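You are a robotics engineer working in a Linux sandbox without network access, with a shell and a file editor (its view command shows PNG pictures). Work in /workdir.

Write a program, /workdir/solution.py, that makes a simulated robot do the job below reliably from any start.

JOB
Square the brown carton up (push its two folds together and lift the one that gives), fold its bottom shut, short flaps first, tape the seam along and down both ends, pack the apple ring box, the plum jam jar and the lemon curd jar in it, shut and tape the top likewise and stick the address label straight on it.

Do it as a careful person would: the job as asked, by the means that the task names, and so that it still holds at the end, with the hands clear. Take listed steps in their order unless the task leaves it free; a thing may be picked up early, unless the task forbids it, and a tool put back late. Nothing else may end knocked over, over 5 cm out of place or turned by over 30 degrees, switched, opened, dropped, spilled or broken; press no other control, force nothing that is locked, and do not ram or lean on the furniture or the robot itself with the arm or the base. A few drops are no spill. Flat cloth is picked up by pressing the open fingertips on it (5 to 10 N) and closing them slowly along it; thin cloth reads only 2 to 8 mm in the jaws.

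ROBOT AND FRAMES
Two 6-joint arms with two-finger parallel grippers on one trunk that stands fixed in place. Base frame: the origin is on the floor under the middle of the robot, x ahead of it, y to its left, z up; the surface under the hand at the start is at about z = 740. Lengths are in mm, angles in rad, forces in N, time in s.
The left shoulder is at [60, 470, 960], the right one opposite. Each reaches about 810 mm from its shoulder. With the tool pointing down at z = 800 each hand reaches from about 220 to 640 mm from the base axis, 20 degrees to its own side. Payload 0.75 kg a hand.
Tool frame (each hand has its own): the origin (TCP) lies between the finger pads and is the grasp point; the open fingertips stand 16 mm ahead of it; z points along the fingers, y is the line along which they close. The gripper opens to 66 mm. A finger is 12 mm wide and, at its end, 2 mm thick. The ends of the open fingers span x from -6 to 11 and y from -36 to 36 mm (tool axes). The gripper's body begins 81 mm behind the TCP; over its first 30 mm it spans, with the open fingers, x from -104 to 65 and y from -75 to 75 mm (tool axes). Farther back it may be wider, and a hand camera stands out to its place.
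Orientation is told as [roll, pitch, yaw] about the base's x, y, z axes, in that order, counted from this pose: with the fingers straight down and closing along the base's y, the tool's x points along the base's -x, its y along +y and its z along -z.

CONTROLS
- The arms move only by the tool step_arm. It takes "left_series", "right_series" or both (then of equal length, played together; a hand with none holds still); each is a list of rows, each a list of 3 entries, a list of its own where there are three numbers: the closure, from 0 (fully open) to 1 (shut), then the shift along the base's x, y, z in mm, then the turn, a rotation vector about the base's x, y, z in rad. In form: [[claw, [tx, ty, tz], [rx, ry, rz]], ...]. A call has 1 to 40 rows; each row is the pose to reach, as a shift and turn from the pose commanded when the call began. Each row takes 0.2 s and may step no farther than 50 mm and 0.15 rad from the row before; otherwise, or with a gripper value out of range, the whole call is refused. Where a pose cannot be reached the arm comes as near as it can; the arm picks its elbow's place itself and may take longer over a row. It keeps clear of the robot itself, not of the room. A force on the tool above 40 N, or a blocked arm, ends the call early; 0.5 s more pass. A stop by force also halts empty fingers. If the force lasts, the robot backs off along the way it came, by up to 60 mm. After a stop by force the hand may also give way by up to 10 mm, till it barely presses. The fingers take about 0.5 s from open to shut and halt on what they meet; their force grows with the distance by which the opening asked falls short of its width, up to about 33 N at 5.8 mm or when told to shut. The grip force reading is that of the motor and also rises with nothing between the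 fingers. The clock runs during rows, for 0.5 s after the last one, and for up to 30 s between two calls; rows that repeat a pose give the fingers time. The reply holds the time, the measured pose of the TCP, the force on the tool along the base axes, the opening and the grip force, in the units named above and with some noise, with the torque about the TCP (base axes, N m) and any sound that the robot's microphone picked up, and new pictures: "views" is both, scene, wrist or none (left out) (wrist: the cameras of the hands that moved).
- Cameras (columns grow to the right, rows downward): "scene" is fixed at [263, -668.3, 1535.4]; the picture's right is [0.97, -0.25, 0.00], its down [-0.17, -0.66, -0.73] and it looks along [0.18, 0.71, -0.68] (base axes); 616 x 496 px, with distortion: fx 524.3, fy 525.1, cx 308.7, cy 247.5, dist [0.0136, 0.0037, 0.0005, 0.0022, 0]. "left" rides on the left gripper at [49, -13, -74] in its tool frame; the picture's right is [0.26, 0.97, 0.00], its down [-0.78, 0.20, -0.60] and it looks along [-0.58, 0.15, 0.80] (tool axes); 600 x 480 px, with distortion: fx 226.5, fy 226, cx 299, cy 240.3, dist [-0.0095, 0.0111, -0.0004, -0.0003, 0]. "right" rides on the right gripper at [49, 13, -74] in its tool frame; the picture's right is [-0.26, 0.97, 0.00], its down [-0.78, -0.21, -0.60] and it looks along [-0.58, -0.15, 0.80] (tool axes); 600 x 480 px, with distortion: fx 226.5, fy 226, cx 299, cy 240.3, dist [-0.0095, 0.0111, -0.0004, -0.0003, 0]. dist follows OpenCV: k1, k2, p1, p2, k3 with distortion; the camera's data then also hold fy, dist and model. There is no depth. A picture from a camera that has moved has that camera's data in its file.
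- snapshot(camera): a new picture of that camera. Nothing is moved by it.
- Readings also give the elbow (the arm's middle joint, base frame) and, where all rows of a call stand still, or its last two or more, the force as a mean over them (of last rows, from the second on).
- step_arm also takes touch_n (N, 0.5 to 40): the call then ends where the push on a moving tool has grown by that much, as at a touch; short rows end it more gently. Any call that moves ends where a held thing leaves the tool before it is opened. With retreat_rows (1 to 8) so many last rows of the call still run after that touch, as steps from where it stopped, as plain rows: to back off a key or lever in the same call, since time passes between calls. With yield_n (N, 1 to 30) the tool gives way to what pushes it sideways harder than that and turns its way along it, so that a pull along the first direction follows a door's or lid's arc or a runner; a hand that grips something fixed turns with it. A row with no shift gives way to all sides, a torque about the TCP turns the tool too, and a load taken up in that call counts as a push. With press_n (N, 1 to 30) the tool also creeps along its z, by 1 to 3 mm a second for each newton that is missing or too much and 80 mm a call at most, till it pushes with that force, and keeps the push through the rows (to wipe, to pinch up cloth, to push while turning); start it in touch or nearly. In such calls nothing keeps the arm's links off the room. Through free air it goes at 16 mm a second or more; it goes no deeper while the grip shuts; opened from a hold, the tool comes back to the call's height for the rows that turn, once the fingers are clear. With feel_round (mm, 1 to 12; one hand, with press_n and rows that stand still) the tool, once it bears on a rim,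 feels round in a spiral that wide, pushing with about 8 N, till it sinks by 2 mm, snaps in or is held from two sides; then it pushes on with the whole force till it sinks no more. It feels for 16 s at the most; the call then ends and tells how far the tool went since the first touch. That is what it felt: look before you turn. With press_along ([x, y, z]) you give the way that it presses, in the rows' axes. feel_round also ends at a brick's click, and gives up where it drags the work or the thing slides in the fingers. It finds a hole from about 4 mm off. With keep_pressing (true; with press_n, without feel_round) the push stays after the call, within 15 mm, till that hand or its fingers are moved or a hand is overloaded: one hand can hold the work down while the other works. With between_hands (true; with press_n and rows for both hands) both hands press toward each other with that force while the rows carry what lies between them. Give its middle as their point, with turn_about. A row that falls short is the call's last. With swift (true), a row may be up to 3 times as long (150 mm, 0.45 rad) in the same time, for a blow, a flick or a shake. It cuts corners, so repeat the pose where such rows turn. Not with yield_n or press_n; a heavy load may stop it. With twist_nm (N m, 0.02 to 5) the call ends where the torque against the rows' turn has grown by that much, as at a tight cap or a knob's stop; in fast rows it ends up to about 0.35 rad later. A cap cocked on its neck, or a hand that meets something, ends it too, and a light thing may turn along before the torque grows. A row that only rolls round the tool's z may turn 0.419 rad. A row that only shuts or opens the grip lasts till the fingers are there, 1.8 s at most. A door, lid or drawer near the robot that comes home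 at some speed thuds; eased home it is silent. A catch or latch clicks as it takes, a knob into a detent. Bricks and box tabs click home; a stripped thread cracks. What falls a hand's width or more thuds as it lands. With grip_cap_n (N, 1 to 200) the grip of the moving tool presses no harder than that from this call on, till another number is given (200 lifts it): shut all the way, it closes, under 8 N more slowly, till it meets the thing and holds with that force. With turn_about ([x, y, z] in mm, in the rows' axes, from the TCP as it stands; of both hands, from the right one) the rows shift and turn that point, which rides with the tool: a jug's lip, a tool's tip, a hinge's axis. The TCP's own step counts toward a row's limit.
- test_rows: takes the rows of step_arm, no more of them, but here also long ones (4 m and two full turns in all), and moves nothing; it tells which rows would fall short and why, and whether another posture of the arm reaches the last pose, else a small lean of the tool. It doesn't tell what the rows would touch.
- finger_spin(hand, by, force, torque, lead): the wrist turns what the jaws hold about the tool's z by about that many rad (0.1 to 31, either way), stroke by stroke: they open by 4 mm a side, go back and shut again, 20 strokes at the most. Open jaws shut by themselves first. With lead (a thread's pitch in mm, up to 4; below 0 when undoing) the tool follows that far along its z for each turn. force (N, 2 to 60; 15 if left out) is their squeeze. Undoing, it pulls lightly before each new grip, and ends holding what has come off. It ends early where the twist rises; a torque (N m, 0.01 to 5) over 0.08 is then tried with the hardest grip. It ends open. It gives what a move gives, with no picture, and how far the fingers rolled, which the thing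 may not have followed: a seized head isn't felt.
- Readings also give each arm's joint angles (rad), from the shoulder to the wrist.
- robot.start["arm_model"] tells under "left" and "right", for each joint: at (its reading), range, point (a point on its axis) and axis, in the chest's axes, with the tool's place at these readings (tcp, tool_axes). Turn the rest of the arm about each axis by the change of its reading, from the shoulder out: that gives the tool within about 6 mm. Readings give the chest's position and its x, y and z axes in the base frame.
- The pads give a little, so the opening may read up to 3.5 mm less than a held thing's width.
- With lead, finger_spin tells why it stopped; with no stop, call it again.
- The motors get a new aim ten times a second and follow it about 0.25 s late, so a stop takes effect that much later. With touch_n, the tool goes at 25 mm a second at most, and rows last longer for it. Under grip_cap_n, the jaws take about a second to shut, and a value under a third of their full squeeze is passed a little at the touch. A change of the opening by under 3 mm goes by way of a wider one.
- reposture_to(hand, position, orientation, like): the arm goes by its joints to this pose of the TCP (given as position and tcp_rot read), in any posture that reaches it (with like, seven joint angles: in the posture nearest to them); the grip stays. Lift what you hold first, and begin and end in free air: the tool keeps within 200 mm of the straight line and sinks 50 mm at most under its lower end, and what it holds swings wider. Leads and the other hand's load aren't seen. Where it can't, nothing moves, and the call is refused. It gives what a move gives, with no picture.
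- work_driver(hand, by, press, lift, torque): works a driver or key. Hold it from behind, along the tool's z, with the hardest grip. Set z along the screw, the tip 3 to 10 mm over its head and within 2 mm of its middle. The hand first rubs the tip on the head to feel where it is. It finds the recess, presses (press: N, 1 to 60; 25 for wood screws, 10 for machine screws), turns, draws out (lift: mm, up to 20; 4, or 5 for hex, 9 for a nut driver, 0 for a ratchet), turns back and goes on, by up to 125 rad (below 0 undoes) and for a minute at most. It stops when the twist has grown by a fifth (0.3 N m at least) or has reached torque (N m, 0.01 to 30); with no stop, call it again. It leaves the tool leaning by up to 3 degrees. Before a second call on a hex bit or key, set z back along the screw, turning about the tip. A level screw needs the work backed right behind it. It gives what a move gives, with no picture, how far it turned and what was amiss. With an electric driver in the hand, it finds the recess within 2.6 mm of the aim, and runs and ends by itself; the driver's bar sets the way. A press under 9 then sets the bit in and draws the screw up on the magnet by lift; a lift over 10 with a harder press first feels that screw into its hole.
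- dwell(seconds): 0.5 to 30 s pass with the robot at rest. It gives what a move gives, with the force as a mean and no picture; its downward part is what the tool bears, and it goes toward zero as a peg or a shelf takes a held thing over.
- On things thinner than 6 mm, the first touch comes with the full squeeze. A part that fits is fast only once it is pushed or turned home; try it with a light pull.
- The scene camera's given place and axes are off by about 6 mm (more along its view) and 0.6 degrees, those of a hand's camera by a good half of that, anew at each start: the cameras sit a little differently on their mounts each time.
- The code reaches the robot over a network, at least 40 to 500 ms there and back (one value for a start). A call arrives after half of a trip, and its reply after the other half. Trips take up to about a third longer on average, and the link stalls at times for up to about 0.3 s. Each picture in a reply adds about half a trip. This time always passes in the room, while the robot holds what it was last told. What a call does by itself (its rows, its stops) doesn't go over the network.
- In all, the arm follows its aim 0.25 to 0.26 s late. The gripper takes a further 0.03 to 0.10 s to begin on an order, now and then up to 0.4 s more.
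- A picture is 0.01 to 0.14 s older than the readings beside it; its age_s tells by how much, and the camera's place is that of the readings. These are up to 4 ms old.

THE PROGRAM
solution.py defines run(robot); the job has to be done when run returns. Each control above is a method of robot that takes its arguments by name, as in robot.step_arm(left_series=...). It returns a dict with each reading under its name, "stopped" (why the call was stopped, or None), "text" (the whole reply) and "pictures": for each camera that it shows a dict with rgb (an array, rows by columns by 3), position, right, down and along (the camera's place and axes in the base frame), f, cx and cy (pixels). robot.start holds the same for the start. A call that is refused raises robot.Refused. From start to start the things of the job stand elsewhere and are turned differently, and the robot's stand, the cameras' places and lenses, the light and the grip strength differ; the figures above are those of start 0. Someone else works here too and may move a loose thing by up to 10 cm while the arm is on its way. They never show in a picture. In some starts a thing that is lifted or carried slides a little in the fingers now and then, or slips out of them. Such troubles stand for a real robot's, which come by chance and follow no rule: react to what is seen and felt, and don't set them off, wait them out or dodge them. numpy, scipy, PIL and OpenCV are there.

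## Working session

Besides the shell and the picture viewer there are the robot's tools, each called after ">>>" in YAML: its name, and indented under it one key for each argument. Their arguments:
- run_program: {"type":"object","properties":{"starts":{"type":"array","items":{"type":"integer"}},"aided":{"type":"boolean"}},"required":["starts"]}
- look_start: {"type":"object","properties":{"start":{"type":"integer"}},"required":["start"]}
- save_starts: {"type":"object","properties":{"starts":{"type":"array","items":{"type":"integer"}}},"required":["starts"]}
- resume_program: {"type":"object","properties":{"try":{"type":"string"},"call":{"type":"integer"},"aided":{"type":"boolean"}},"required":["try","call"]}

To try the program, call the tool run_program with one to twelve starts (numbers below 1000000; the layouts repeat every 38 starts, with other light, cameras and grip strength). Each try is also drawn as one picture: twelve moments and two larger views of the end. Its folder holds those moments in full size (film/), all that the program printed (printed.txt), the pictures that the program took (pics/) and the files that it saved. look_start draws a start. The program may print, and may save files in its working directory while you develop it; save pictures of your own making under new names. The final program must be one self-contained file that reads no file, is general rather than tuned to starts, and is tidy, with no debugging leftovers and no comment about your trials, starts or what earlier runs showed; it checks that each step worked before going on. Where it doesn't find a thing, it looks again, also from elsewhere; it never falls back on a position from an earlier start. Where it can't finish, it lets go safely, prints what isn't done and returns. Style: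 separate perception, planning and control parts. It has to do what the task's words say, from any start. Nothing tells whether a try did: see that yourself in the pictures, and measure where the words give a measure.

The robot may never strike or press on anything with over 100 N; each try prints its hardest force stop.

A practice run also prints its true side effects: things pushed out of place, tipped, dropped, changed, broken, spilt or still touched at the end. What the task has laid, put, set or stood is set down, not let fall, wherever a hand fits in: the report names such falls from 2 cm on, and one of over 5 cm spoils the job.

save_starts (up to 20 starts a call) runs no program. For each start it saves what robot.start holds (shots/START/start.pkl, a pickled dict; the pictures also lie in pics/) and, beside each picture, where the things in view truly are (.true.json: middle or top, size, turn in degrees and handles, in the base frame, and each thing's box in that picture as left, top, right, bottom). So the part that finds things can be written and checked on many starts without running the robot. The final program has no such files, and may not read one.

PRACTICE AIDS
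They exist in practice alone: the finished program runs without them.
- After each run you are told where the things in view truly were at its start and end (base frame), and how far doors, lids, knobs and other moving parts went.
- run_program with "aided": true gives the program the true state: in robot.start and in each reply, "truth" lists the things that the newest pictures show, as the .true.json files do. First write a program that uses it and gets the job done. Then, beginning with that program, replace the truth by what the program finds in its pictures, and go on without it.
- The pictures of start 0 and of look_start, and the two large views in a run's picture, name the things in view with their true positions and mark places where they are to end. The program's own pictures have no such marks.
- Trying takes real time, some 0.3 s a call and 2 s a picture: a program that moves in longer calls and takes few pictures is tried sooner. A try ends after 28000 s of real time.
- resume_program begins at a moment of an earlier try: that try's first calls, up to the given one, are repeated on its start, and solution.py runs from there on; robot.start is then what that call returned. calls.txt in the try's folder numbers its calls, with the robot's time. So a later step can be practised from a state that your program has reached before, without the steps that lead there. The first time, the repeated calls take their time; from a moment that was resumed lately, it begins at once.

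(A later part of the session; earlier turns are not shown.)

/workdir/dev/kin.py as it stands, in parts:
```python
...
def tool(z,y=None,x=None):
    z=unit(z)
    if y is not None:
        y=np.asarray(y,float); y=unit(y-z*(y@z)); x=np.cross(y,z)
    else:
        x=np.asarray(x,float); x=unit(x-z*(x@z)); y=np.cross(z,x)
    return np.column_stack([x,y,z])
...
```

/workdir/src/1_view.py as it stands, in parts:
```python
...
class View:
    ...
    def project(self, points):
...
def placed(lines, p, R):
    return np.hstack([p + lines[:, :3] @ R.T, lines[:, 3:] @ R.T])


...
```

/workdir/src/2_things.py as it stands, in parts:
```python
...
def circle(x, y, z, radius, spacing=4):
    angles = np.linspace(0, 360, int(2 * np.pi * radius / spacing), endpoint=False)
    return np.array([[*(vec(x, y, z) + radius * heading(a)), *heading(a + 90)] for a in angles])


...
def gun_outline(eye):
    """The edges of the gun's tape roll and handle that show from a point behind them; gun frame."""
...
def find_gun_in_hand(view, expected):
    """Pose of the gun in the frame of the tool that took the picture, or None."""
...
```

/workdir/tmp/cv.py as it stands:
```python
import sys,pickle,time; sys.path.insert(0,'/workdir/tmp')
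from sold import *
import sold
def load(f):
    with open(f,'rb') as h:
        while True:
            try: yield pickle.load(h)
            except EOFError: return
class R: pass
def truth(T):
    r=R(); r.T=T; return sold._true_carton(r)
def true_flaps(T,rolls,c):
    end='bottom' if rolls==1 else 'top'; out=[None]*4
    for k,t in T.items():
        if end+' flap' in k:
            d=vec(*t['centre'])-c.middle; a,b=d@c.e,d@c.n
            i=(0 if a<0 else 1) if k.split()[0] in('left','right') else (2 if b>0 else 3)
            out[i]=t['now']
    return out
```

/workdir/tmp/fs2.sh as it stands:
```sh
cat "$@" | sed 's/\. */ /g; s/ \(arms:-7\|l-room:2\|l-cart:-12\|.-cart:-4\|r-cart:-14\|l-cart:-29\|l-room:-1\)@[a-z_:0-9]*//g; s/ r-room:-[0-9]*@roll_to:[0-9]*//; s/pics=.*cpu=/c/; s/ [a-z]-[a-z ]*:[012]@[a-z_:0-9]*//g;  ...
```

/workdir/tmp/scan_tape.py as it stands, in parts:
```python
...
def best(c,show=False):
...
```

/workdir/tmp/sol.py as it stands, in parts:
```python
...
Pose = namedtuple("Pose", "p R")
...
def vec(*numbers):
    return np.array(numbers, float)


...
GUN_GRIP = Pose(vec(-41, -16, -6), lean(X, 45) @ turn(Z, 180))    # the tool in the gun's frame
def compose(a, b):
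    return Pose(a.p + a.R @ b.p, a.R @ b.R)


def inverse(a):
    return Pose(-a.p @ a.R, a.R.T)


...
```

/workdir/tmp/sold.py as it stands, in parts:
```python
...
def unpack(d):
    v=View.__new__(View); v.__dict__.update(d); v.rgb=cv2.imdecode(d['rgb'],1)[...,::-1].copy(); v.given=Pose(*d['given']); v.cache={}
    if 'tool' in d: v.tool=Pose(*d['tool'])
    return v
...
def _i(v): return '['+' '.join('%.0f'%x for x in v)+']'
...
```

```bash
cd /workdir && sed -n 145,176p src/2_things.py; cat dev/build.sh; cat > tmp/hv.py <<'E'
from cv import *
def hands(run,n):
    return [(r[1],unpack(r[2][0]),Pose(*r[4]),r[3]) for r in load(f'/workdir/data/{run}/{n}/views.pkl') if r[0]=='hand']
def draw(v,ih,col=(0,0,255),im=None):
    im=v.rgb[...,::-1].copy() if im is None else im
    g=compose(v.tool,ih); L=placed(gun_outline((v.p-g.p)@g.R),*g)[:,:3]
    for u in v.project(L):
        if np.abs(u).max()<9999: cv2.circle(im,(int(u[0]),int(u[1])),1,col,-1)
    return im
def true_in_hand(v,T):
    t=T['blue tape gun']; c=(vec(*t['centre'])-v.tool.p)@v.tool.R; h=(vec(*t['handles'][0])-v.tool.p)@v.tool.R
    return c,h,np.degrees(np.arctan2((c-h)[2],-(c-h)[0])),t['seen']
if __name__=='__main__':
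    ims=[]
    for call,v,exp,T in hands('068',46):
        ih=find_gun_in_hand(v,exp); print(call,true_in_hand(v,T),np.degrees(np.arctan2(ih.R[2,0],-ih.R[0,0])),ih.p); ims.append(draw(v,ih)[::-1,::-1])
    cv2.imwrite('/workdir/tmp/g.png',cv2.resize(np.hstack(ims),None,fx=.8,fy=.8))
E
cd tmp && python3 hv.py
```

```text
    return x + np.r_[shifts[j, 0, :2], turns[i], np.zeros(len(x) - 3)] if scores.any() else x


def edge_marks(view, lines, panels, reach):
    """Which of a model's edge points are in view and show as edges, with their pixels and normals."""
    offsets = np.arange(-reach - 1.5, reach + 1.6, 0.5)
    uv, across, colours, seen = view.profiles(lines[:, :3], lines[:, 3:], offsets)
    seen &= view.sees(lines[:, :3], panels)
    colours, offsets = shades(colours), offsets[2:-2]
    step = np.linalg.norm(colours[:, 4:] - colours[:, :-4], axis=2)
    shift, height = peaks(step * (1 - 0.3 * (offsets / offsets[-1]) ** 2), offsets)
    found = seen & (height > 0.06)
    return seen, found, (uv + shift[:, None] * across)[found], across[found]


def fit(views, model, start, doubt, reaches=(4, 2.5, 1.5)):
    """Fit a model, which gives edges and hiding panels for its parameters, to the pictures."""
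    def misses(x):
        points = model(x)[0][:, :3]
        return np.concatenate([((view.project(points[found]) - uv) * across).sum(axis=1) / noise
                               for view, noise, (_, found, uv, across) in zip(views, noises, marks)])

    x = start = np.asarray(start, float)
    noises = [0.5 + 0.5 * view.K[0, 0] / norm(model(x)[0][:, :3].mean(axis=0) - view.p) for view in views]
    for reach in reaches:
        marks = [edge_marks(view, *model(x), reach * noise) for view, noise in zip(views, noises)]
        x = start + doubt * least_squares(lambda d: np.r_[softened(misses(start + d * doubt) * 5 / reach), d],
                                          (x - start) / doubt, max_nfev=6).x
    count = int((np.abs(misses(x)) < 1).sum())
    return Fit(x, count / max(1, sum(seen.sum() for seen, *_ in marks)), count)


#!/bin/bash
# build.sh            -> final solution.py
# build.sh dev [exp]  -> with harness (and an experiment that overrides run)
cd /workdir; cat src/[0-9]*.py > tmp/sol.py
if [ "$1" = dev ]; then cat tmp/sol.py dev/hook.py ${2:+dev/$2.py} > solution.py; cat tmp/sol.py dev/hook.py > tmp/sold.py; else cp tmp/sol.py solution.py; fi
python3 -m py_compile solution.py
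206 (array([ 10.6, -20.2,  34.4]), array([-53.8,  -2.4, -32.3]), np.float64(134.0353562604165), True) 129.65249906283722 [ 26.7 -16.8  25.3]
210 (array([ 11. , -12.5,  36.4]), array([-52.9,   5.8, -31. ]), np.float64(133.4698688761347), True) 150.21454617845797 [ 36.3 -16.4  16.3]
224 (array([ 17.7, -12.8,  37.6]), array([-55.8,   3.8, -21.2]), np.float64(141.3457802718879), True) 165.9433451036993 [ 39.2 -15.7  10.4]
```

View /workdir/tmp/g.png

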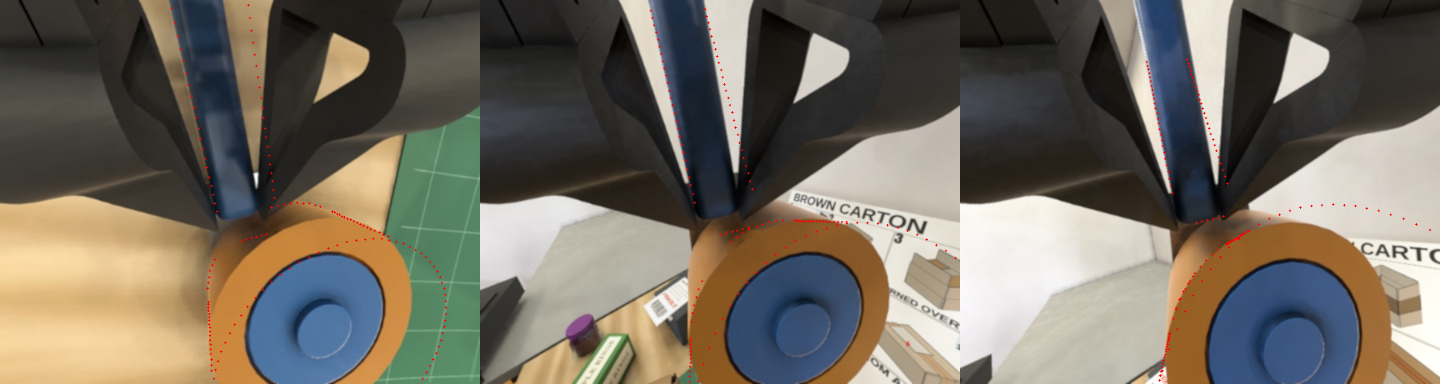

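```bash
cd /workdir/tmp && cat > hv2.py <<'E'
from hv import *
_fit=sold.fit; best=[]
def fit_(*a,**k):
    f=_fit(*a,**k); best.append(f.share); return f
sold.fit=fit_
print(inverse(GUN_GRIP).p)
for n in (45,46,52,57,62,66,69):
    for call,v,exp,T in hands('068',n):
        best.clear(); ih=sold.find_gun_in_hand(v,exp); c,h,a,s=true_in_hand(v,T)
        if ih is None: print(n,call,None); continue
        print(n,call,'true',sold._i(c),'%.0f'%a,'| est',sold._i(ih.p),'%.0f'%np.degrees(np.arctan2(ih.R[2,0],-ih.R[0,0])),'share %.2f'%max(best),len(best))
E
python3 hv2.py | awk '{printf "%-62s", $0; if (NR%2==1) print ""}'
```

```text
[ 33.2 -16.   24.7]                                           
45 207 true [28 -19 21] 134 | est [31 -17 25] 134 share 0.96 145 211 true [30 -14 25] 134 | est [32 -16 25] 134 share 0.95 1
45 225 true [30 -15 27] 131 | est [33 -17 27] 131 share 0.97 145 255 true [29 -17 24] 132 | est [33 -16 27] 132 share 0.97 1
45 270 true [30 -15 27] 129 | est [33 -13 30] 130 share 0.81 145 544 true [27 -20 21] 133 | est [31 -17 24] 134 share 0.96 1
45 548 true [31 -13 24] 133 | est [32 -16 24] 133 share 0.99 145 562 true [31 -15 25] 131 | est [33 -17 26] 132 share 0.99 1
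45 592 true [29 -16 22] 132 | est [33 -16 26] 132 share 0.96 145 606 true [30 -14 26] 130 | est [33 -13 29] 130 share 0.83 1
46 206 true [11 -20 34] 134 | est [27 -17 25] 130 share 0.58 746 210 true [11 -12 36] 133 | est [36 -16 16] 150 share 0.61 7
46 224 true [18 -13 38] 141 | est [39 -16 10] 166 share 0.67 752 197 true [28 -22 21] 135 | est [30 -17 27] 135 share 0.94 1
52 200 true [27 -11 28] 135 | est [31 -17 27] 134 share 0.93 152 214 true [28 -11 29] 136 | est [33 -17 28] 135 share 0.91 1
52 244 true [27 -14 28] 136 | est [33 -16 28] 136 share 0.87 152 260 true [28 -10 30] 136 | est [34 -16 28] 136 share 0.86 1
52 274 true [30 -11 23] 144 | est [35 -16 23] 144 share 0.83 152 301 true [34 -16 21] 148 | est [41 -17 20] 148 share 0.88 1
52 317 true [43 -11 16] 158 | est [48 -16 13] 158 share 0.87 152 331 true [44 -11 17] 156 | est [47 -17 15] 155 share 0.94 1
57 189 true [32 -19 25] 134 | est [32 -16 26] 133 share 0.97 157 192 true [27 -17 27] 132 | est [32 -17 25] 133 share 0.88 1
57 206 true [28 -18 29] 131 | est [33 -17 27] 131 share 0.94 157 236 true [29 -17 30] 132 | est [33 -16 27] 132 share 0.86 1
57 251 true [30 -16 32] 130 | est [33 -14 30] 130 share 0.95 157 522 true [35 -19 26] 132 | est [36 -17 26] 133 share 0.99 1
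57 525 true [32 -18 28] 132 | est [36 -17 26] 132 share 0.95 157 539 true [33 -17 30] 130 | est [37 -16 28] 130 share 0.98 1
57 569 true [33 -17 30] 131 | est [38 -16 28] 131 share 0.91 157 583 true [35 -13 31] 131 | est [39 -12 29] 132 share 0.98 1
62 191 true [35 -18 30] 131 | est [31 -17 24] 131 share 0.95 162 194 true [32 -26 24] 131 | est [33 -16 24] 130 share 0.92 1
62 208 true [33 -26 27] 130 | est [34 -16 25] 131 share 0.87 162 238 true [39 -20 31] 131 | est [35 -16 25] 132 share 0.94 1
62 252 true [42 -16 30] 133 | est [35 -11 29] 128 share 0.68 762 557 true [35 -16 30] 131 | est [33 -17 25] 131 share 0.97 1
62 560 true [30 -26 26] 130 | est [33 -17 25] 131 share 0.88 162 574 true [33 -25 27] 131 | est [35 -17 26] 131 share 0.93 1
62 604 true [37 -20 31] 132 | est [35 -16 26] 132 share 0.99 162 618 true [38 -23 28] 132 | est [39 -14 27] 131 share 0.87 1
62 632 true [39 -25 30] 131 | est [40 -17 28] 131 share 0.91 162 659 true [43 -20 33] 134 | est [41 -16 27] 134 share 0.98 1
62 673 true [42 -23 31] 133 | est [43 -14 30] 132 share 0.97 162 687 true [44 -25 33] 132 | est [44 -17 32] 132 share 0.91 1
62 714 true [48 -20 36] 135 | est [46 -16 29] 136 share 0.96 166 223 true [25 -18 22] 128 | est [29 -17 28] 128 share 0.94 1
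66 226 true [31 -12 25] 128 | est [30 -17 27] 128 share 0.97 166 240 true [35 -13 29] 128 | est [35 -17 33] 128 share 0.97 1
66 270 true [34 -14 28] 128 | est [35 -16 33] 128 share 0.96 166 284 true [35 -10 30] 129 | est [37 -12 35] 129 share 0.97 1
66 613 true [25 -18 22] 128 | est [29 -17 29] 128 share 0.95 166 616 true [32 -13 24] 128 | est [30 -17 28] 128 share 0.97 1
66 630 true [33 -13 26] 128 | est [32 -16 30] 128 share 0.93 166 660 true [31 -15 24] 128 | est [32 -16 30] 128 share 0.96 1
66 674 true [35 -10 26] 130 | est [35 -12 31] 129 share 0.90 169 192 true [26 -20 18] 134 | est [32 -16 25] 134 share 0.99 1
69 196 true [32 -10 23] 134 | est [33 -16 25] 134 share 0.97 169 210 true [32 -10 24] 133 | est [33 -17 26] 133 share 0.98 1
69 240 true [29 -16 19] 134 | est [34 -15 26] 134 share 0.96 169 254 true [31 -12 21] 134 | est [35 -12 27] 134 share 0.96 1
69 528 true [27 -21 19] 134 | est [33 -16 25] 135 share 0.99 169 531 true [34 -10 22] 135 | est [34 -16 25] 135 share 0.91 1
69 545 true [34 -11 24] 132 | est [34 -16 27] 132 share 0.99 169 575 true [30 -15 19] 133 | est [34 -16 27] 133 share 0.99 1
69 589 true [31 -11 22] 131 | est [35 -12 29] 131 share 0.83 1
```

```bash
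cd /workdir && W=150 tmp/L 068_start52 '> run_tape' | sed -e 's/ g6[0-9]//g' -e 's/l\[[^r]*r\[/r[/' -e 's/roll_to:[0-9]*//' -e 's/array//g' | grep -v '> roll_along' | awk '/> run_tape/{n++} n<2' | cut -c1-130; echo; grep -n "seam_is\|< run_tape\|txt" runs/068_start52/log.txt | cut -c1-150 | tail -12
```

```text
 > run_tape #198 t=441 True
 in hand #200 (([ 1.1,  0.2, -0.9]), ([-0.2, -0.4, -0.1])) centre [-2 -6 -4] roller w -2.4
 carton #203 24 [365 -110 -19 -1] moved [2 22 -0] err [ 4.3 20.8 -0.2] share 0.60 n 89 (1, S, O) bb=90 fb=90 lb=90 rb=90 bt=3 ft=-
 #204 run_tape:2247 r[529 -153 1039] m[1 -0 0] F[0 -1 -2] g22
 #205  r[525 -152 1034] m[-3 3 5] F[9 2 -3] g22
 #206  r[499 -144 1041] m[-7 8 2] F[15 1 -4] g23
 ~207 [103 2 -36] F [6 -1 -8] ax 2 0 rips 1
 ~208 [103 1 -28] F [7 1 -8] ax 2 0 rips 1
 < roll_along 1 [358 -124 871 -19 90] bb=90 fb=90 lb=90 rb=90 bt=3 ft=-2
 ~209 [104 0 -17] F [8 2 -8] ax 3 0 rips 1
 ~210 [103 1 -7] F [7 0 -8] ax 3 0 rips 2
 ~211 [103 1 2] F [8 1 -6] ax 3 0 rips 2
 < roll_along 1 [358 -124 871 -19 90] bb=90 fb=90 lb=90 rb=90 bt=3 ft=-2
 #212  r[506 -140 1103] m[8 -8 -5] F[-6 -2 -6] g22
 #213  r[507 -145 1108] m[4 -0 5] F[8 4 -1] g22
 in hand #214 (([ 1.5, -0.3,  1.4]), ([ 0.5,  0.5, -0.7])) centre [-3 -6 -5] roller w -2.9
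 #215  r[485 -136 1114] m[1 -1 1] F[7 3 -1] g22
 #216  r[490 -139 1104] m[-2 -0 -5] F[3 0 12] g22
 ~217 [81 -1 11] F [5 3 7] ax 0 0 rips 4
 ~218 [76 -0 12] F [5 4 6] ax 0 0 rips 5
 ~219 [68 -0 11] F [4 3 6] ax 0 0 rips 5
 ~220 [61 0 12] F [5 3 7] ax 0 0 rips 6
 ~221 [52 -0 11] F [4 4 7] ax 0 0 rips 6
 < roll_along 3 [358 -122 871 -19 90] bb=90 fb=90 lb=90 rb=90 bt=2 ft=-2
 > step_aside #221 t=481
 #222 step_aside:2236 r[436 -119 1106] m[-0 0 -5] F[5 2 7] g22
 #223 step_aside:2238 r[436 -119 1106] m[-0 0 -5] F[4 1 6] g22
 #224 step_aside:2239 r[434 -117 1106] m[3 -2 -5] F[4 2 5] g22
 < step_aside  [358 -125 871 -19 90] bb=90 fb=90 lb=90 rb=90 bt=2 ft=-2
 ~225 [40 -0 12] F [4 4 6] ax 0 0 rips 7
 ~226 [33 1 12] F [4 4 6] ax 0 -0 rips 7
 ~227 [25 -0 12] F [4 4 7] ax 0 -0 rips 7
 ~228 [12 0 12] F [3 3 7] ax 0 -0 rips 7
 ~229 [4 -0 12] F [4 3 7] ax 0 0 rips 7
 ~230 [-5 -0 12] F [3 3 6] ax 0 0 rips 7
 ~231 [-14 -0 12] F [4 3 6] ax 0 0 rips 7
 ~232 [-25 1 12] F [2 3 6] ax 0 -0 rips 7
 ~233 [-34 -1 13] F [3 4 7] ax 0 0 rips 7
 ~234 [-42 -1 12] F [3 4 7] ax 0 0 rips 7
 ~235 [-54 -0 13] F [1 3 7] ax 0 -0 rips 7
 txt #236 heard: snap
 ~236 [-63 1 12] F [2 4 7] ax 0 -0 rips 7
 ~237 [-71 -0 13] F [2 4 6] ax 0 0 rips 7
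 ~238 [-81 -0 13] F [1 4 7] ax 0 -0 rips 7
 ~239 [-90 0 12] F [2 4 6] ax 0 -0 rips 7
 ~240 [-110 -5 5] F [0 2 -1] ax 0 1 rips 7
 < roll_along 1 [358 -124 871 -19 90] bb=90 fb=90 lb=90 rb=90 bt=2 ft=-2
 #241  r[234 -45 1095] m[1 -0 6] F[1 0 -1] g22
 #242  r[177 -25 1080] m[-11 3 1] F[1 -4 -5] g22
 #243  r[132 -10 1032] m[-4 1 -1] F[2 -3 -4] g22
 in hand #244 (([ 0.4,  1.1, -0.1]), ([-1.3,  0.8,  0.9])) centre [-5 -2 -4] roller w -4.2
 #245  r[168 -22 1035] m[-19 12 -0] F[-2 6 -4] g22
 ~246 [-89 -2 -12] F [-1 0 -2] ax -3 1 rips 7
 ~247 [-89 0 -23] F [-1 1 -2] ax -3 0 rips 7
 ~248 [-88 -0 -31] F [-1 -1 -2] ax -3 0 rips 7
 < roll_along 0 [387 -134 871 -19 90] bb=90 fb=90 lb=90 rb=90 bt=2 ft=-2
 ~249 [-89 -0 -38] F [-0 0 -2] ax -3 1 rips 7
 ~250 [-89 -0 -45] F [0 1 -2] ax -3 1 rips 7
 ~251 [-89 0 -51] F [-1 -0 -3] ax -3 1 rips 7
 < roll_along 0 [387 -134 871 -19 90] bb=90 fb=90 lb=90 rb=90 bt=2 ft=-2
 #252  r[192 -27 1007] m[-24 11 -0] F[-1 4 -6] g22
 #253  r[209 -30 1019] m[-27 7 -2] F[-1 6 -4] g22
 #254  r[222 -38 1026] m[-26 8 -1] F[0 7 -6] g22
 #255  r[144 -11 1005] m[-3 -3 4] F[2 -5 -5] g22
 #256 run_tape:2276 r[137 -10 1111] m[0 -3 4] F[-0 2 -7] g22
 seam_is_taped #258 False
 < run_tape False [398 -140 871 -20 90] bb=90 fb=90 lb=90 rb=90

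199:   txt #236 heard: snap
226:     seam_is_taped #258 False
227: < run_tape False [398 -140 871 -20 90] bb=90 fb=90 lb=90 rb=90 lw=88
275:   txt #299 heard: rip, rip, snap, thud
293:   txt #312 heard: rip, rip
296:     seam_is_taped #315 False
297: < run_tape False [310 -108 871 -16 90] bb=89 fb=90 lb=90 rb=90 lw=92
299:   txt #316 heard: snap
337:   txt #348 stops so far: 1 | stopped in row 4 (right hand): the arm was blocked; the commanded pose is now the measured one
```

```bash
cd /workdir && sed -n '/^def flap_evidence/,/^def gun_outline/p' src/2_things.py; grep "seam_is\|< run_tape\|txt\|< roll_along" runs/068_start62/log.txt | cut -c1-100 | sed 's/\[[0-9 -]*\] .*//' | tail -40 | paste -sd' ' | sed 's/  */ /g'
```

```text
def flap_evidence(views, carton, which, angles):
    """For each angle of an upper flap: how many of its edge points show, less those that fail to."""
    end, panels = 1 if carton.rolls == 1 else -1, carton.with_flaps({which: None}).model()[1]
    evidence = np.zeros(len(angles))
    for (i, angle), view in itertools.product(enumerate(angles), views):
        lines = carton.flap(which, end, angle)[0]
        scale = view.K[0, 0] / norm(lines[:, :3].mean(axis=0) - view.p)
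        seen, found, _, _ = edge_marks(view, lines, panels, 1 + 2 * scale)
        evidence[i] += found.sum() - 0.5 * seen.sum()
    return evidence


def seam_is_taped(views, carton):
    """False if a stretch of the upper seam is seen to be no more orange than the card beside it."""
    def orange(view, points):
        rgb = np.stack([sample(view.rgb[..., k].astype(float), view.project(points)) for k in range(3)])
        return (rgb[0] - rgb[2]) / (rgb.sum(axis=0) + 10)

    stretches = carton.rim + Z * 2 + np.arange(-90, 91, 15)[:, None, None] * carton.e
    on, beside = (stretches + np.array(aside)[:, None] * carton.n for aside in ((-12, -6, 6, 12), (-50, -42, 42, 50)))
    excess = np.full(len(stretches), -np.inf)
    for view in views:
        seen = view.sees(on).all(axis=1) & view.sees(beside).any(axis=1) & (unit(view.p - carton.rim)[2] > 0.3)
        if seen.any():
            card = np.median(orange(view, beside)[view.sees(beside)])
            excess[seen] = np.maximum(excess, np.median(orange(view, on), axis=1) - card)[seen]
    return bool((excess[np.isfinite(excess)] > 0.035).all())


def gun_outline(eye):
 < roll_along 1 < roll_along 3 < roll_along 8 < roll_along 1 < roll_along 0 txt #246 heard: snap seam_is_taped #250 True < run_tape True txt #567 heard: snap, rip < roll_along 2 < roll_along 1 < roll_along 2 < roll_along 9 txt #608 heard: snap, rip < roll_along 2 < roll_along 1 txt #612 heard: snap seam_is_taped #616 True < run_tape False txt #625 heard: rip, snap, rip < roll_along 3 < roll_along 1 < roll_along 2 < roll_along 9 txt #663 heard: snap, rip < roll_along 2 < roll_along 1 txt #667 heard: snap seam_is_taped #671 True < run_tape False txt #680 heard: rip, snap, rip < roll_along 3 < roll_along 1 < roll_along 2 < roll_along 9 txt #715 heard: snap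 < roll_along 0 < roll_along 0 seam_is_taped #728 True < run_tape False 
```

```bash
cd /workdir && f(){ W=150 tmp/L $1 "$2" | sed -e 's/ g6[0-9]//g' -e 's/l\[[^r]*r\[/r[/' -e 's/roll_to:[0-9]*//' -e 's/array//g' | grep -v '> roll_along' | cut -c1-130; }; f 068_start62 '#557' | grep -v '~5[6-9]' | grep -v '~6[34][0-9]' | awk '/#666/{exit} {print}' | grep -v '#57[0-9]\|#58' | cut -c1-118; echo; f 068_start69 '~570' | head -14
```

```text
 in hand #557 (([-0.7, -0.7,  0.4]), ([ 0.2, -4.2, -0.2])) centre [6 -1 -1] roller w -0.9
 #558 take_gun:2177 r[427 -448 821] m[1 -0 2] F[4 -0 -10] g22
 < take_gun  [430 -66 792 -30 90] bb=90 fb=90 lb=90 rb=90 bt=90 ft=90 lt=90 rt=90
 > run_tape #558 t=1319 True
 in hand #560 (([ 0.3, -0.4, -0.5]), ([ 0. , -0.2, -0.1])) centre [-1 9 -3] roller w -3.5
 carton #563 24 [423 -66 -30 -3] moved [-1 -0 0] err [-7.7  0.9  0.1] share 0.80 n 124 (3, S, S) bb=90 fb=90 lb=90 rb=
 #564 run_tape:2247 r[578 -133 959] m[1 0 0] F[2 0 -2] g22
 #565  r[571 -127 951] m[2 1 8] F[10 4 -4] g22
 #566  r[546 -111 960] m[1 -1 3] F[13 3 -5] g23
 txt #567 heard: snap, rip
 < roll_along 2 [430 -66 792 -30 90] bb=90 fb=90 lb=90 rb=90 bt=90 ft=90 lt=90 rt=90
 < roll_along 1 [430 -66 792 -30 90] bb=90 fb=90 lb=90 rb=90 bt=90 ft=90 lt=90 rt=90
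 < roll_along 2 [430 -66 792 -30 90] bb=90 fb=90 lb=90 rb=90 bt=90 ft=90 lt=90 rt=90
 < step_aside  [430 -66 792 -30 90] bb=90 fb=90 lb=90 rb=90 bt=90 ft=90 lt=90 rt=90
 ~600 [-101 -1 13] F [1 -2 1] ax 0 0 rips 32
 < roll_along 9 [430 -66 792 -30 90] bb=90 fb=90 lb=90 rb=90 bt=90 ft=90 lt=90 rt=90
 #601  r[301 26 1018] m[7 -1 3] F[-2 -6 -5] g22
 #602  r[257 55 1007] m[-11 4 -5] F[-0 -6 -4] g22
 #603  r[216 76 953] m[-5 4 -1] F[1 -7 -3] g22
 in hand #604 (([-0.4,  0.7, -0.1]), ([-0.5,  1. ,  0.5])) centre [6 4 -2] roller w -2.0
 #605  r[234 67 950] m[-2 3 10] F[-5 7 -6] g24
 ~606 [-106 0 -13] F [-3 -3 -2] ax -2 -1 rips 33
 ~607 [-105 1 -21] F [-6 1 -1] ax -2 -1 rips 34
 txt #608 heard: snap, rip
 ~608 [-105 1 -33] F [-6 0 -0] ax -3 -1 rips 34
 < roll_along 2 [430 -66 792 -30 90] bb=90 fb=90 lb=90 rb=90 bt=90 ft=90 lt=90 rt=90
 ~609 [-105 -0 -39] F [-6 0 -1] ax -3 -1 rips 34
 ~610 [-105 -0 -45] F [-6 1 -1] ax -3 -1 rips 35
 ~611 [-105 0 -52] F [-5 0 -2] ax -2 -1 rips 35
 < roll_along 1 [430 -66 792 -30 90] bb=90 fb=90 lb=90 rb=90 bt=90 ft=90 lt=90 rt=90
 txt #612 heard: snap
 #612  r[252 56 930] m[-1 1 3] F[-6 10 -8] g25
 #613  r[225 71 937] m[-2 1 -8] F[1 -6 -3] g25
 #614 run_tape:2276 r[220 76 1030] m[0 -1 5] F[0 1 -8] g25
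 seam_is_taped #616 True
 < run_tape False [430 -66 792 -30 90] bb=90 fb=90 lb=90 rb=90 bt=90 ft=90 lt=90 rt=90
 > run_tape #616 t=1434 False
 in hand #618 (([4.4, 2. , 1.5]), ([-0.3, -0.9,  3.6])) centre [-1 9 -2] roller w -0.9
 carton #621 24 [424 -66 -31 -3] moved [1 -1 -1] err [-6.7  0.3 -0.6] share 0.67 n 118 (3, S, S) bb=90 fb=90 lb=90 rb=
 #622 run_tape:2247 r[581 -134 965] m[-1 0 -1] F[0 1 -3] g23
 #623  r[573 -129 955] m[2 0 9] F[10 6 -5] g23
 #624  r[544 -104 965] m[7 -8 3] F[11 2 -5] g23
 txt #625 heard: rip, snap, rip
 ~625 [88 -1 -36] F [5 2 -9] ax 2 1 rips 35
 ~626 [88 -1 -29] F [6 1 -8] ax 2 1 rips 36
 < roll_along 3 [430 -66 792 -30 90] bb=90 fb=90 lb=90 rb=90 bt=90 ft=90 lt=90 rt=90
 ~627 [88 1 -19] F [4 2 -8] ax 2 1 rips 36
 ~628 [88 1 -7] F [5 1 -8] ax 2 1 rips 37
 ~629 [88 0 1] F [6 1 -8] ax 3 1 rips 37
 < roll_along 1 [430 -66 792 -30 90] bb=90 fb=90 lb=90 rb=90 bt=90 ft=90 lt=90 rt=90
 #630  r[560 -122 1035] m[5 -3 -11] F[-7 -4 -6] g22
 #631  r[562 -124 1031] m[-0 3 8] F[8 5 -3] g22
 in hand #632 (([ 1. , -2.7,  1. ]), ([ 1.1,  0.7, -3.9])) centre [1 8 -2] roller w -3.9
 #633  r[538 -107 1039] m[2 -1 2] F[6 4 -3] g22
 #634  r[540 -109 1032] m[3 -4 -7] F[2 0 8] g22
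 < roll_along 2 [430 -66 792 -30 90] bb=90 fb=90 lb=90 rb=90 bt=90 ft=90 lt=90 rt=90
 ~650 [-53 0 13] F [1 6 6] ax -0 0 rips 46
 ~651 [-62 -1 13] F [2 6 6] ax 0 0 rips 47
 ~652 [-73 0 13] F [2 4 5] ax -0 0 rips 47
 ~653 [-81 0 13] F [2 5 4] ax -0 0 rips 48
 ~654 [-89 -0 13] F [1 5 4] ax 0 0 rips 48
 ~655 [-102 -0 13] F [2 2 3] ax 0 0 rips 49
 < roll_along 9 [430 -66 792 -30 90] bb=90 fb=90 lb=90 rb=90 bt=90 ft=90 lt=90 rt=90
 #656  r[302 29 1022] m[8 -0 4] F[-2 -6 -5] g22
 #657  r[259 61 1010] m[-13 5 -4] F[0 -6 -4] g22
 #658  r[216 83 957] m[-5 2 -2] F[2 -7 -4] g22
 in hand #659 (([ 0.5,  0.7, -1.4]), ([-0.5,  2.8,  0.3])) centre [6 4 -3] roller w -4.1
 #660  r[234 72 952] m[-1 4 11] F[-5 11 -5] g24
 ~661 [-109 1 -13] F [-4 -3 -3] ax -3 -1 rips 50
 ~662 [-106 -0 -21] F [-7 -1 -2] ax -3 -1 rips 51
 txt #663 heard: snap, rip
 ~663 [-106 1 -33] F [-7 0 -2] ax -3 -1 rips 51
 < roll_along 2 [430 -66 792 -30 90] bb=90 fb=90 lb=90 rb=90 bt=90 ft=90 lt=90 rt=90
 ~664 [-106 -0 -39] F [-6 1 -1] ax -3 -1 rips 51
 ~665 [-106 -1 -45] F [-5 -0 -1] ax -3 -1 rips 52
 ~666 [-106 0 -51] F [-5 0 -2] ax -3 -1 rips 52
 < roll_along 1 [430 -66 792 -30 90] bb=90 fb=90 lb=90 rb=90 bt=90 ft=90 lt=90 rt=90
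 txt #667 heard: snap
 #667  r[253 63 934] m[-1 -1 3] F[-5 9 -6] g24
 #668  r[224 78 941] m[-1 -0 -8] F[0 -6 -4] g24
 #669 run_tape:2276 r[221 82 1035] m[-1 -1 4] F[0 1 -8] g24
 seam_is_taped #671 True
 < run_tape False [430 -66 792 -30 90] bb=90 fb=90 lb=90 rb=90 bt=90 ft=90 lt=90 rt=90
 > run_tape #671 t=1541 False
 in hand #673 (([2.3, 1.6, 2.8]), ([-1.4, -2.3,  2.4])) centre [-0 9 -2] roller w -0.4
 carton #676 24 [424 -66 -31 -3] moved [0 -0 0] err [-6.7  0.2 -0.6] share 0.69 n 121 (3, S, S) bb=90 fb=90 lb=90 rb=9
 #677 run_tape:2247 r[580 -131 970] m[1 -2 -1] F[1 -1 -3] g22
 #678  r[575 -129 961] m[0 2 8] F[8 4 -4] g22
 #679  r[544 -103 968] m[9 -8 4] F[11 3 -4] g23
 txt #680 heard: rip, snap, rip
 ~680 [88 0 -36] F [6 3 -7] ax 3 1 rips 52
 ~681 [88 0 -27] F [5 1 -8] ax 2 1 rips 53
 < roll_along 3 [430 -66 792 -30 90] bb=90 fb=90 lb=90 rb=90 bt=90 ft=90 lt=90 rt=90
 ~682 [88 0 -18] F [5 2 -8] ax 2 1 rips 53
 ~683 [88 0 -9] F [5 1 -8] ax 3 1 rips 54
 ~684 [88 0 -0] F [5 1 -8] ax 3 1 rips 54
 < roll_along 1 [430 -66 792 -30 90] bb=90 fb=90 lb=90 rb=90 bt=90 ft=90 lt=90 rt=90
 #685  r[561 -121 1039] m[5 -5 -10] F[-7 -4 -7] g22
 #686  r[562 -125 1037] m[1 4 7] F[10 4 -3] g22
 in hand #687 (([ 1.2, -2.5,  1.9]), ([ 2. , -0. , -2.9])) centre [1 8 -2] roller w -1.2
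 #688  r[539 -107 1044] m[1 1 2] F[10 5 -2] g22
 #689  r[541 -108 1038] m[2 -3 -8] F[1 0 7] g22
 ~690 [78 1 13] F [3 6 6] ax 0 0 rips 56
 ~691 [75 -0 13] F [4 7 5] ax 0 0 rips 56
 ~692 [69 -1 13] F [4 7 5] ax 0 0 rips 56
 ~693 [60 -1 13] F [4 7 5] ax 0 0 rips 57
 ~694 [53 1 13] F [3 6 5] ax -0 0 rips 57
 < roll_along 2 [430 -66 792 -30 90] bb=90 fb=90 lb=90 rb=90 bt=90 ft=90 lt=90 rt=90
 ~695 [44 0 13] F [4 6 5] ax 0 0 rips 58
 ~696 [32 -0 13] F [3 7 4] ax 0 0 rips 59
 ~697 [22 -0 13] F [3 6 5] ax -0 0 rips 59
 ~698 [14 -0 13] F [3 7 4] ax 0 1 rips 60
 ~699 [8 0 13] F [3 6 6] ax 0 0 rips 60
 ~700 [-6 -0 13] F [3 7 5] ax 0 0 rips 61
 ~701 [-15 -0 13] F [3 7 6] ax -0 0 rips 61
 ~702 [-26 -0 13] F [2 6 4] ax -0 0 rips 62
 ~703 [-33 -1 13] F [2 7 6] ax 0 0 rips 62
 ~704 [-41 0 13] F [2 5 6] ax 0 0 rips 63
 ~705 [-53 -1 13] F [1 7 5] ax -0 0 rips 63
 ~706 [-62 -0 13] F [1 6 4] ax -0 0 rips 64
 ~707 [-72 1 13] F [0 6 5] ax -0 0 rips 64
 ~708 [-83 -0 13] F [1 6 4] ax -0 0 rips 65
 ~709 [-90 -0 13] F [2 6 5] ax -0 0 rips 65
 ~710 [-102 -0 13] F [1 3 2] ax -0 0 rips 66
 < roll_along 9 [430 -66 792 -30 90] bb=90 fb=90 lb=90 rb=90 bt=90 ft=90 lt=90 rt=90
 #711  r[303 28 1030] m[7 2 2] F[-2 -6 -7] g22
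 #712  r[256 62 1014] m[-13 5 -4] F[1 -7 -5] g22
 #713  r[213 86 962] m[-5 2 -3] F[0 -6 -3] g22
 in hand #714 (([ 1.4,  0.8, -2.2]), ([-0.5,  3.5,  0.5])) centre [6 4 -3] roller w -3.5
 txt #715 heard: snap
 #715  r[237 73 956] m[-8 8 9] F[-4 10 -7] g24
 ~716 [-99 -1 -14] F [1 -5 -4] ax -3 -1 rips 66
 ~717 [-98 2 -20] F [-3 -2 -1] ax -3 -1 rips 66
 ~718 [-98 3 -30] F [-5 1 -1] ax -2 -1 rips 66
 < roll_along 0 [430 -66 792 -30 90] bb=90 fb=90 lb=90 rb=90 bt=90 ft=90 lt=90 rt=90
 ~719 [-98 1 -38] F [-5 0 -1] ax -3 -1 rips 66
 ~720 [-98 -0 -45] F [-5 1 0] ax -3 -1 rips 66
 ~721 [-98 -1 -52] F [-4 -1 -1] ax -2 -1 rips 66
 < roll_along 0 [430 -66 792 -30 90] bb=90 fb=90 lb=90 rb=90 bt=90 ft=90 lt=90 rt=90
 #722  r[253 64 938] m[-7 2 1] F[-6 10 -5] g25
 #723  r[263 56 952] m[-3 0 -3] F[-6 10 -3] g25
 #724  r[275 48 962] m[0 -2 -3] F[-6 9 -2] g25
 #725  r[219 77 936] m[1 3 1] F[0 -7 -4] g24
 #726 run_tape:2276 r[216 83 1036] m[0 1 8] F[-0 2 -7] g24
 seam_is_taped #728 True
 < run_tape False [431 -66 792 -30 90] bb=90 fb=90 lb=90 rb=90 bt=90 ft=90 lt=90 rt=90
FAIL the tape does not run unbroken from end to end tape:2154

 ~570 [-90 0 10] F [1 5 4] ax 0 0 rips 32
 ~571 [-100 -2 10] F [1 3 2] ax 0 1 rips 32
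 < roll_along 9 [420 -68 792 -29 90] bb=90 fb=90 lb=90 rb=90 bt=90 ft=90 lt=90 rt=90
 #572  r[304 20 1019] m[7 -2 3] F[-2 -5 -5] g22
 #573  r[259 48 1007] m[-11 3 -4] F[-0 -5 -5] g22
 #574  r[216 69 956] m[-4 1 -2] F[-0 -6 -3] g22
 in hand #575 (([ 0. ,  0.8, -0.1]), ([-0.9,  1. ,  0.2])) centre [-9 -0 2] roller w 3.1
 #576  r[231 58 951] m[2 1 10] F[-6 8 -5] g23
 ~577 [-112 1 -14] F [-3 -6 -3] ax -1 -1 rips 33
 ~578 [-111 -0 -23] F [-7 -1 -2] ax -2 -1 rips 33
 ~579 [-110 -0 -31] F [-6 -1 -1] ax -2 -1 rips 34
 < roll_along 1 [420 -68 792 -29 90] bb=90 fb=90 lb=90 rb=90 bt=90 ft=90 lt=90 rt=90
 ~580 [-109 -1 -38] F [-6 -0 -1] ax -2 -1 rips 34
 txt #581 heard: snap, rip
```

```bash
cd /workdir; for s in 45 57 66 69 62; do grep -h "snap" -A1 runs/068_start$s/log.txt | grep -v '^--' | cut -c1-60 | paste - - | sed 's/  */ /g' | cut -c1-110; done; cat src/3_route.py | sed -n 8,68p
```

```text
 txt #264 heard: snap	 #264 roll_to:2220 l[387 -79 926] m[-2 1 -5] F[-0 -1 1
 txt #555 heard: snap, rip	 ~555 [101 1 -36] F [7 2 -8] ax 2 1 rips 18
 txt #597 heard: snap, rip	 ~597 [-111 1 -40] F [-5 -0 -2] ax -2 -1 rips 33
 txt #600 heard: snap	 #600 roll_to:2220 l[452 -9 847] m[-3 0 -5] F[0 1 19] 
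 txt #245 heard: snap	 #245 roll_to:2220 l[384 -85 928] m[-0 2 -8] F[0 -0 19
 txt #532 heard: snap, rip	 ~532 [100 1 -35] F [7 1 -8] ax 3 1 rips 18
 txt #574 heard: snap, rip	 ~574 [-110 -0 -38] F [-6 -0 -2] ax -2 -1 rips 33
 txt #577 heard: snap	 #577 roll_to:2220 l[448 -13 849] m[-1 2 -7] F[1 -0 19
 txt #278 heard: snap	 #278 roll_to:2220 l[386 -92 927] m[-1 2 -7] F[0 -1 19
 txt #623 heard: snap, rip	 ~623 [102 -1 -37] F [9 4 -7] ax 3 1 rips 18
 txt #665 heard: snap, rip	 ~665 [-109 1 -38] F [-7 1 -1] ax -2 -1 rips 33
 txt #668 heard: snap	 #668 roll_to:2220 l[451 -13 848] m[-2 2 -6] F[-0 1 20
 txt #248 heard: snap	 #248 roll_to:2220 l[384 -86 928] m[-1 2 -7] F[-0 0 19
 txt #538 heard: snap, rip	 ~538 [103 -0 -36] F [8 2 -8] ax 3 1 rips 19
 txt #581 heard: snap, rip	 ~581 [-109 -0 -45] F [-7 -0 -2] ax -2 -1 rips 34
 txt #583 heard: snap	 #583 roll_to:2220 l[452 -13 849] m[-3 1 -7] F[1 0 20]
 txt #246 heard: snap	 #246 roll_to:2220 l[375 -70 926] m[-1 1 -5] F[-0 0 19
 txt #567 heard: snap, rip	 ~567 [99 -0 -36] F [6 2 -9] ax 2 1 rips 18
 txt #608 heard: snap, rip	 ~608 [-105 1 -33] F [-6 0 -0] ax -3 -1 rips 34
 txt #612 heard: snap	 #612 roll_to:2220 l[446 -9 847] m[-1 3 -5] F[0 0 19] 
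 txt #625 heard: rip, snap, rip	 ~625 [88 -1 -36] F [5 2 -9] ax 2 1 rips 35
 txt #663 heard: snap, rip	 ~663 [-106 1 -33] F [-7 0 -2] ax -3 -1 rips 51
 txt #667 heard: snap	 #667 roll_to:2220 l[446 -10 847] m[-1 3 -5] F[0 -1 19
 txt #680 heard: rip, snap, rip	 ~680 [88 0 -36] F [6 3 -7] ax 3 1 rips 52
 txt #715 heard: snap	 #715 roll_to:2220 l[446 -10 847] m[-1 3 -5] F[-0 0 19
STRAIGHT_WRIST = 0.22                        # nearer to a straight wrist, poses are shunned
PLATFORM = slab(-300, 195, -600, 600, 835)


class Space:
    """Clearance of one arm's postures from boxes and from the other arm."""

    def __init__(self, chain, hand_balls, boxes, other=None):
        self.chain, self.hand_balls, self.boxes, self.other = chain, hand_balls, boxes, other

    def among(self, boxes):
        """The same arm among other boxes, with the other arm out of the way."""
        return Space(self.chain, self.hand_balls, boxes)

    def clearance(self, postures):
        middles, radii = self.chain.balls(postures, self.hand_balls)
        foot = box(level(self.chain.shoulder, 900), (170, 170, 210))
        clear = np.minimum((distances(middles[:, 7:], foot) - radii[7:]).min(axis=1),
                           (2.8 - np.atleast_2d(postures)[:, 2]) * 200)
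        for thing in [PLATFORM] + self.boxes:
            clear = np.minimum(clear, (distances(middles, thing) - radii).min(axis=1))
        if self.other is not None:
            apart = np.linalg.norm(middles[:, :, None] - self.other[0], axis=3)
            clear = np.minimum(clear, (apart - radii[:, None] - self.other[1] - 10).min(axis=(1, 2)))
        return clear

    def bend_for(self, poses, margin, bends=(False, True)):
        """The first bend of the wrist (flipped or not) with which the poses can be followed, or None."""
        for flipped in bends:
            postures = trace(self.chain, poses, flipped)
            if postures is not None and self.clearance(postures).min() >= margin:
                return flipped
        return None

    def route(self, start, end, margin, seed=0):
        """Postures to pass; the margin tapers off toward ends that have less."""
        at_ends = np.minimum(self.clearance(np.array([start, end])) - 1, margin)

        def free(a, b):
            line = np.linspace(a, b, 2 + int(length([a, b]) / 12))
            needed = [c + 0.12 * np.linalg.norm((line - q) * REACH, axis=1)
                      for c, q in zip(at_ends, (start, end))]
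            return (self.clearance(line) >= np.minimum(margin, np.minimum(*needed))).all()

        if free(start, end):
            return [end]
        random = np.random.default_rng(seed)
        for spread in (50, 100, 160, 240, 300):
            shares = random.choice([0, 0, 0.25, 0.5, 0.75, 1, 1], (160, 1))
            vias = start + (end - start) * shares + random.normal(size=(160, 6)) * spread / REACH
            vias = [q for q, c in zip(vias, self.clearance(vias))
                    if c > margin and self.chain.room(q) > 0.15 and abs(q[4]) > STRAIGHT_WRIST
                    and (q[4] * start[4] > 0 or q[4] * end[4] > 0)]
            ways = [[start, a, b, end] for a, b in itertools.product(
                [q for q in vias if free(start, q)], [q for q in vias if free(q, end)])]
            for way in sorted(ways, key=length)[:120]:
                if np.count_nonzero(np.diff(np.sign([q[4] for q in way]))) < 2 and free(*way[1:3]):
                    return way[2:] if way[1] is way[2] else way[1:]
        raise Unreachable("no free route")
```

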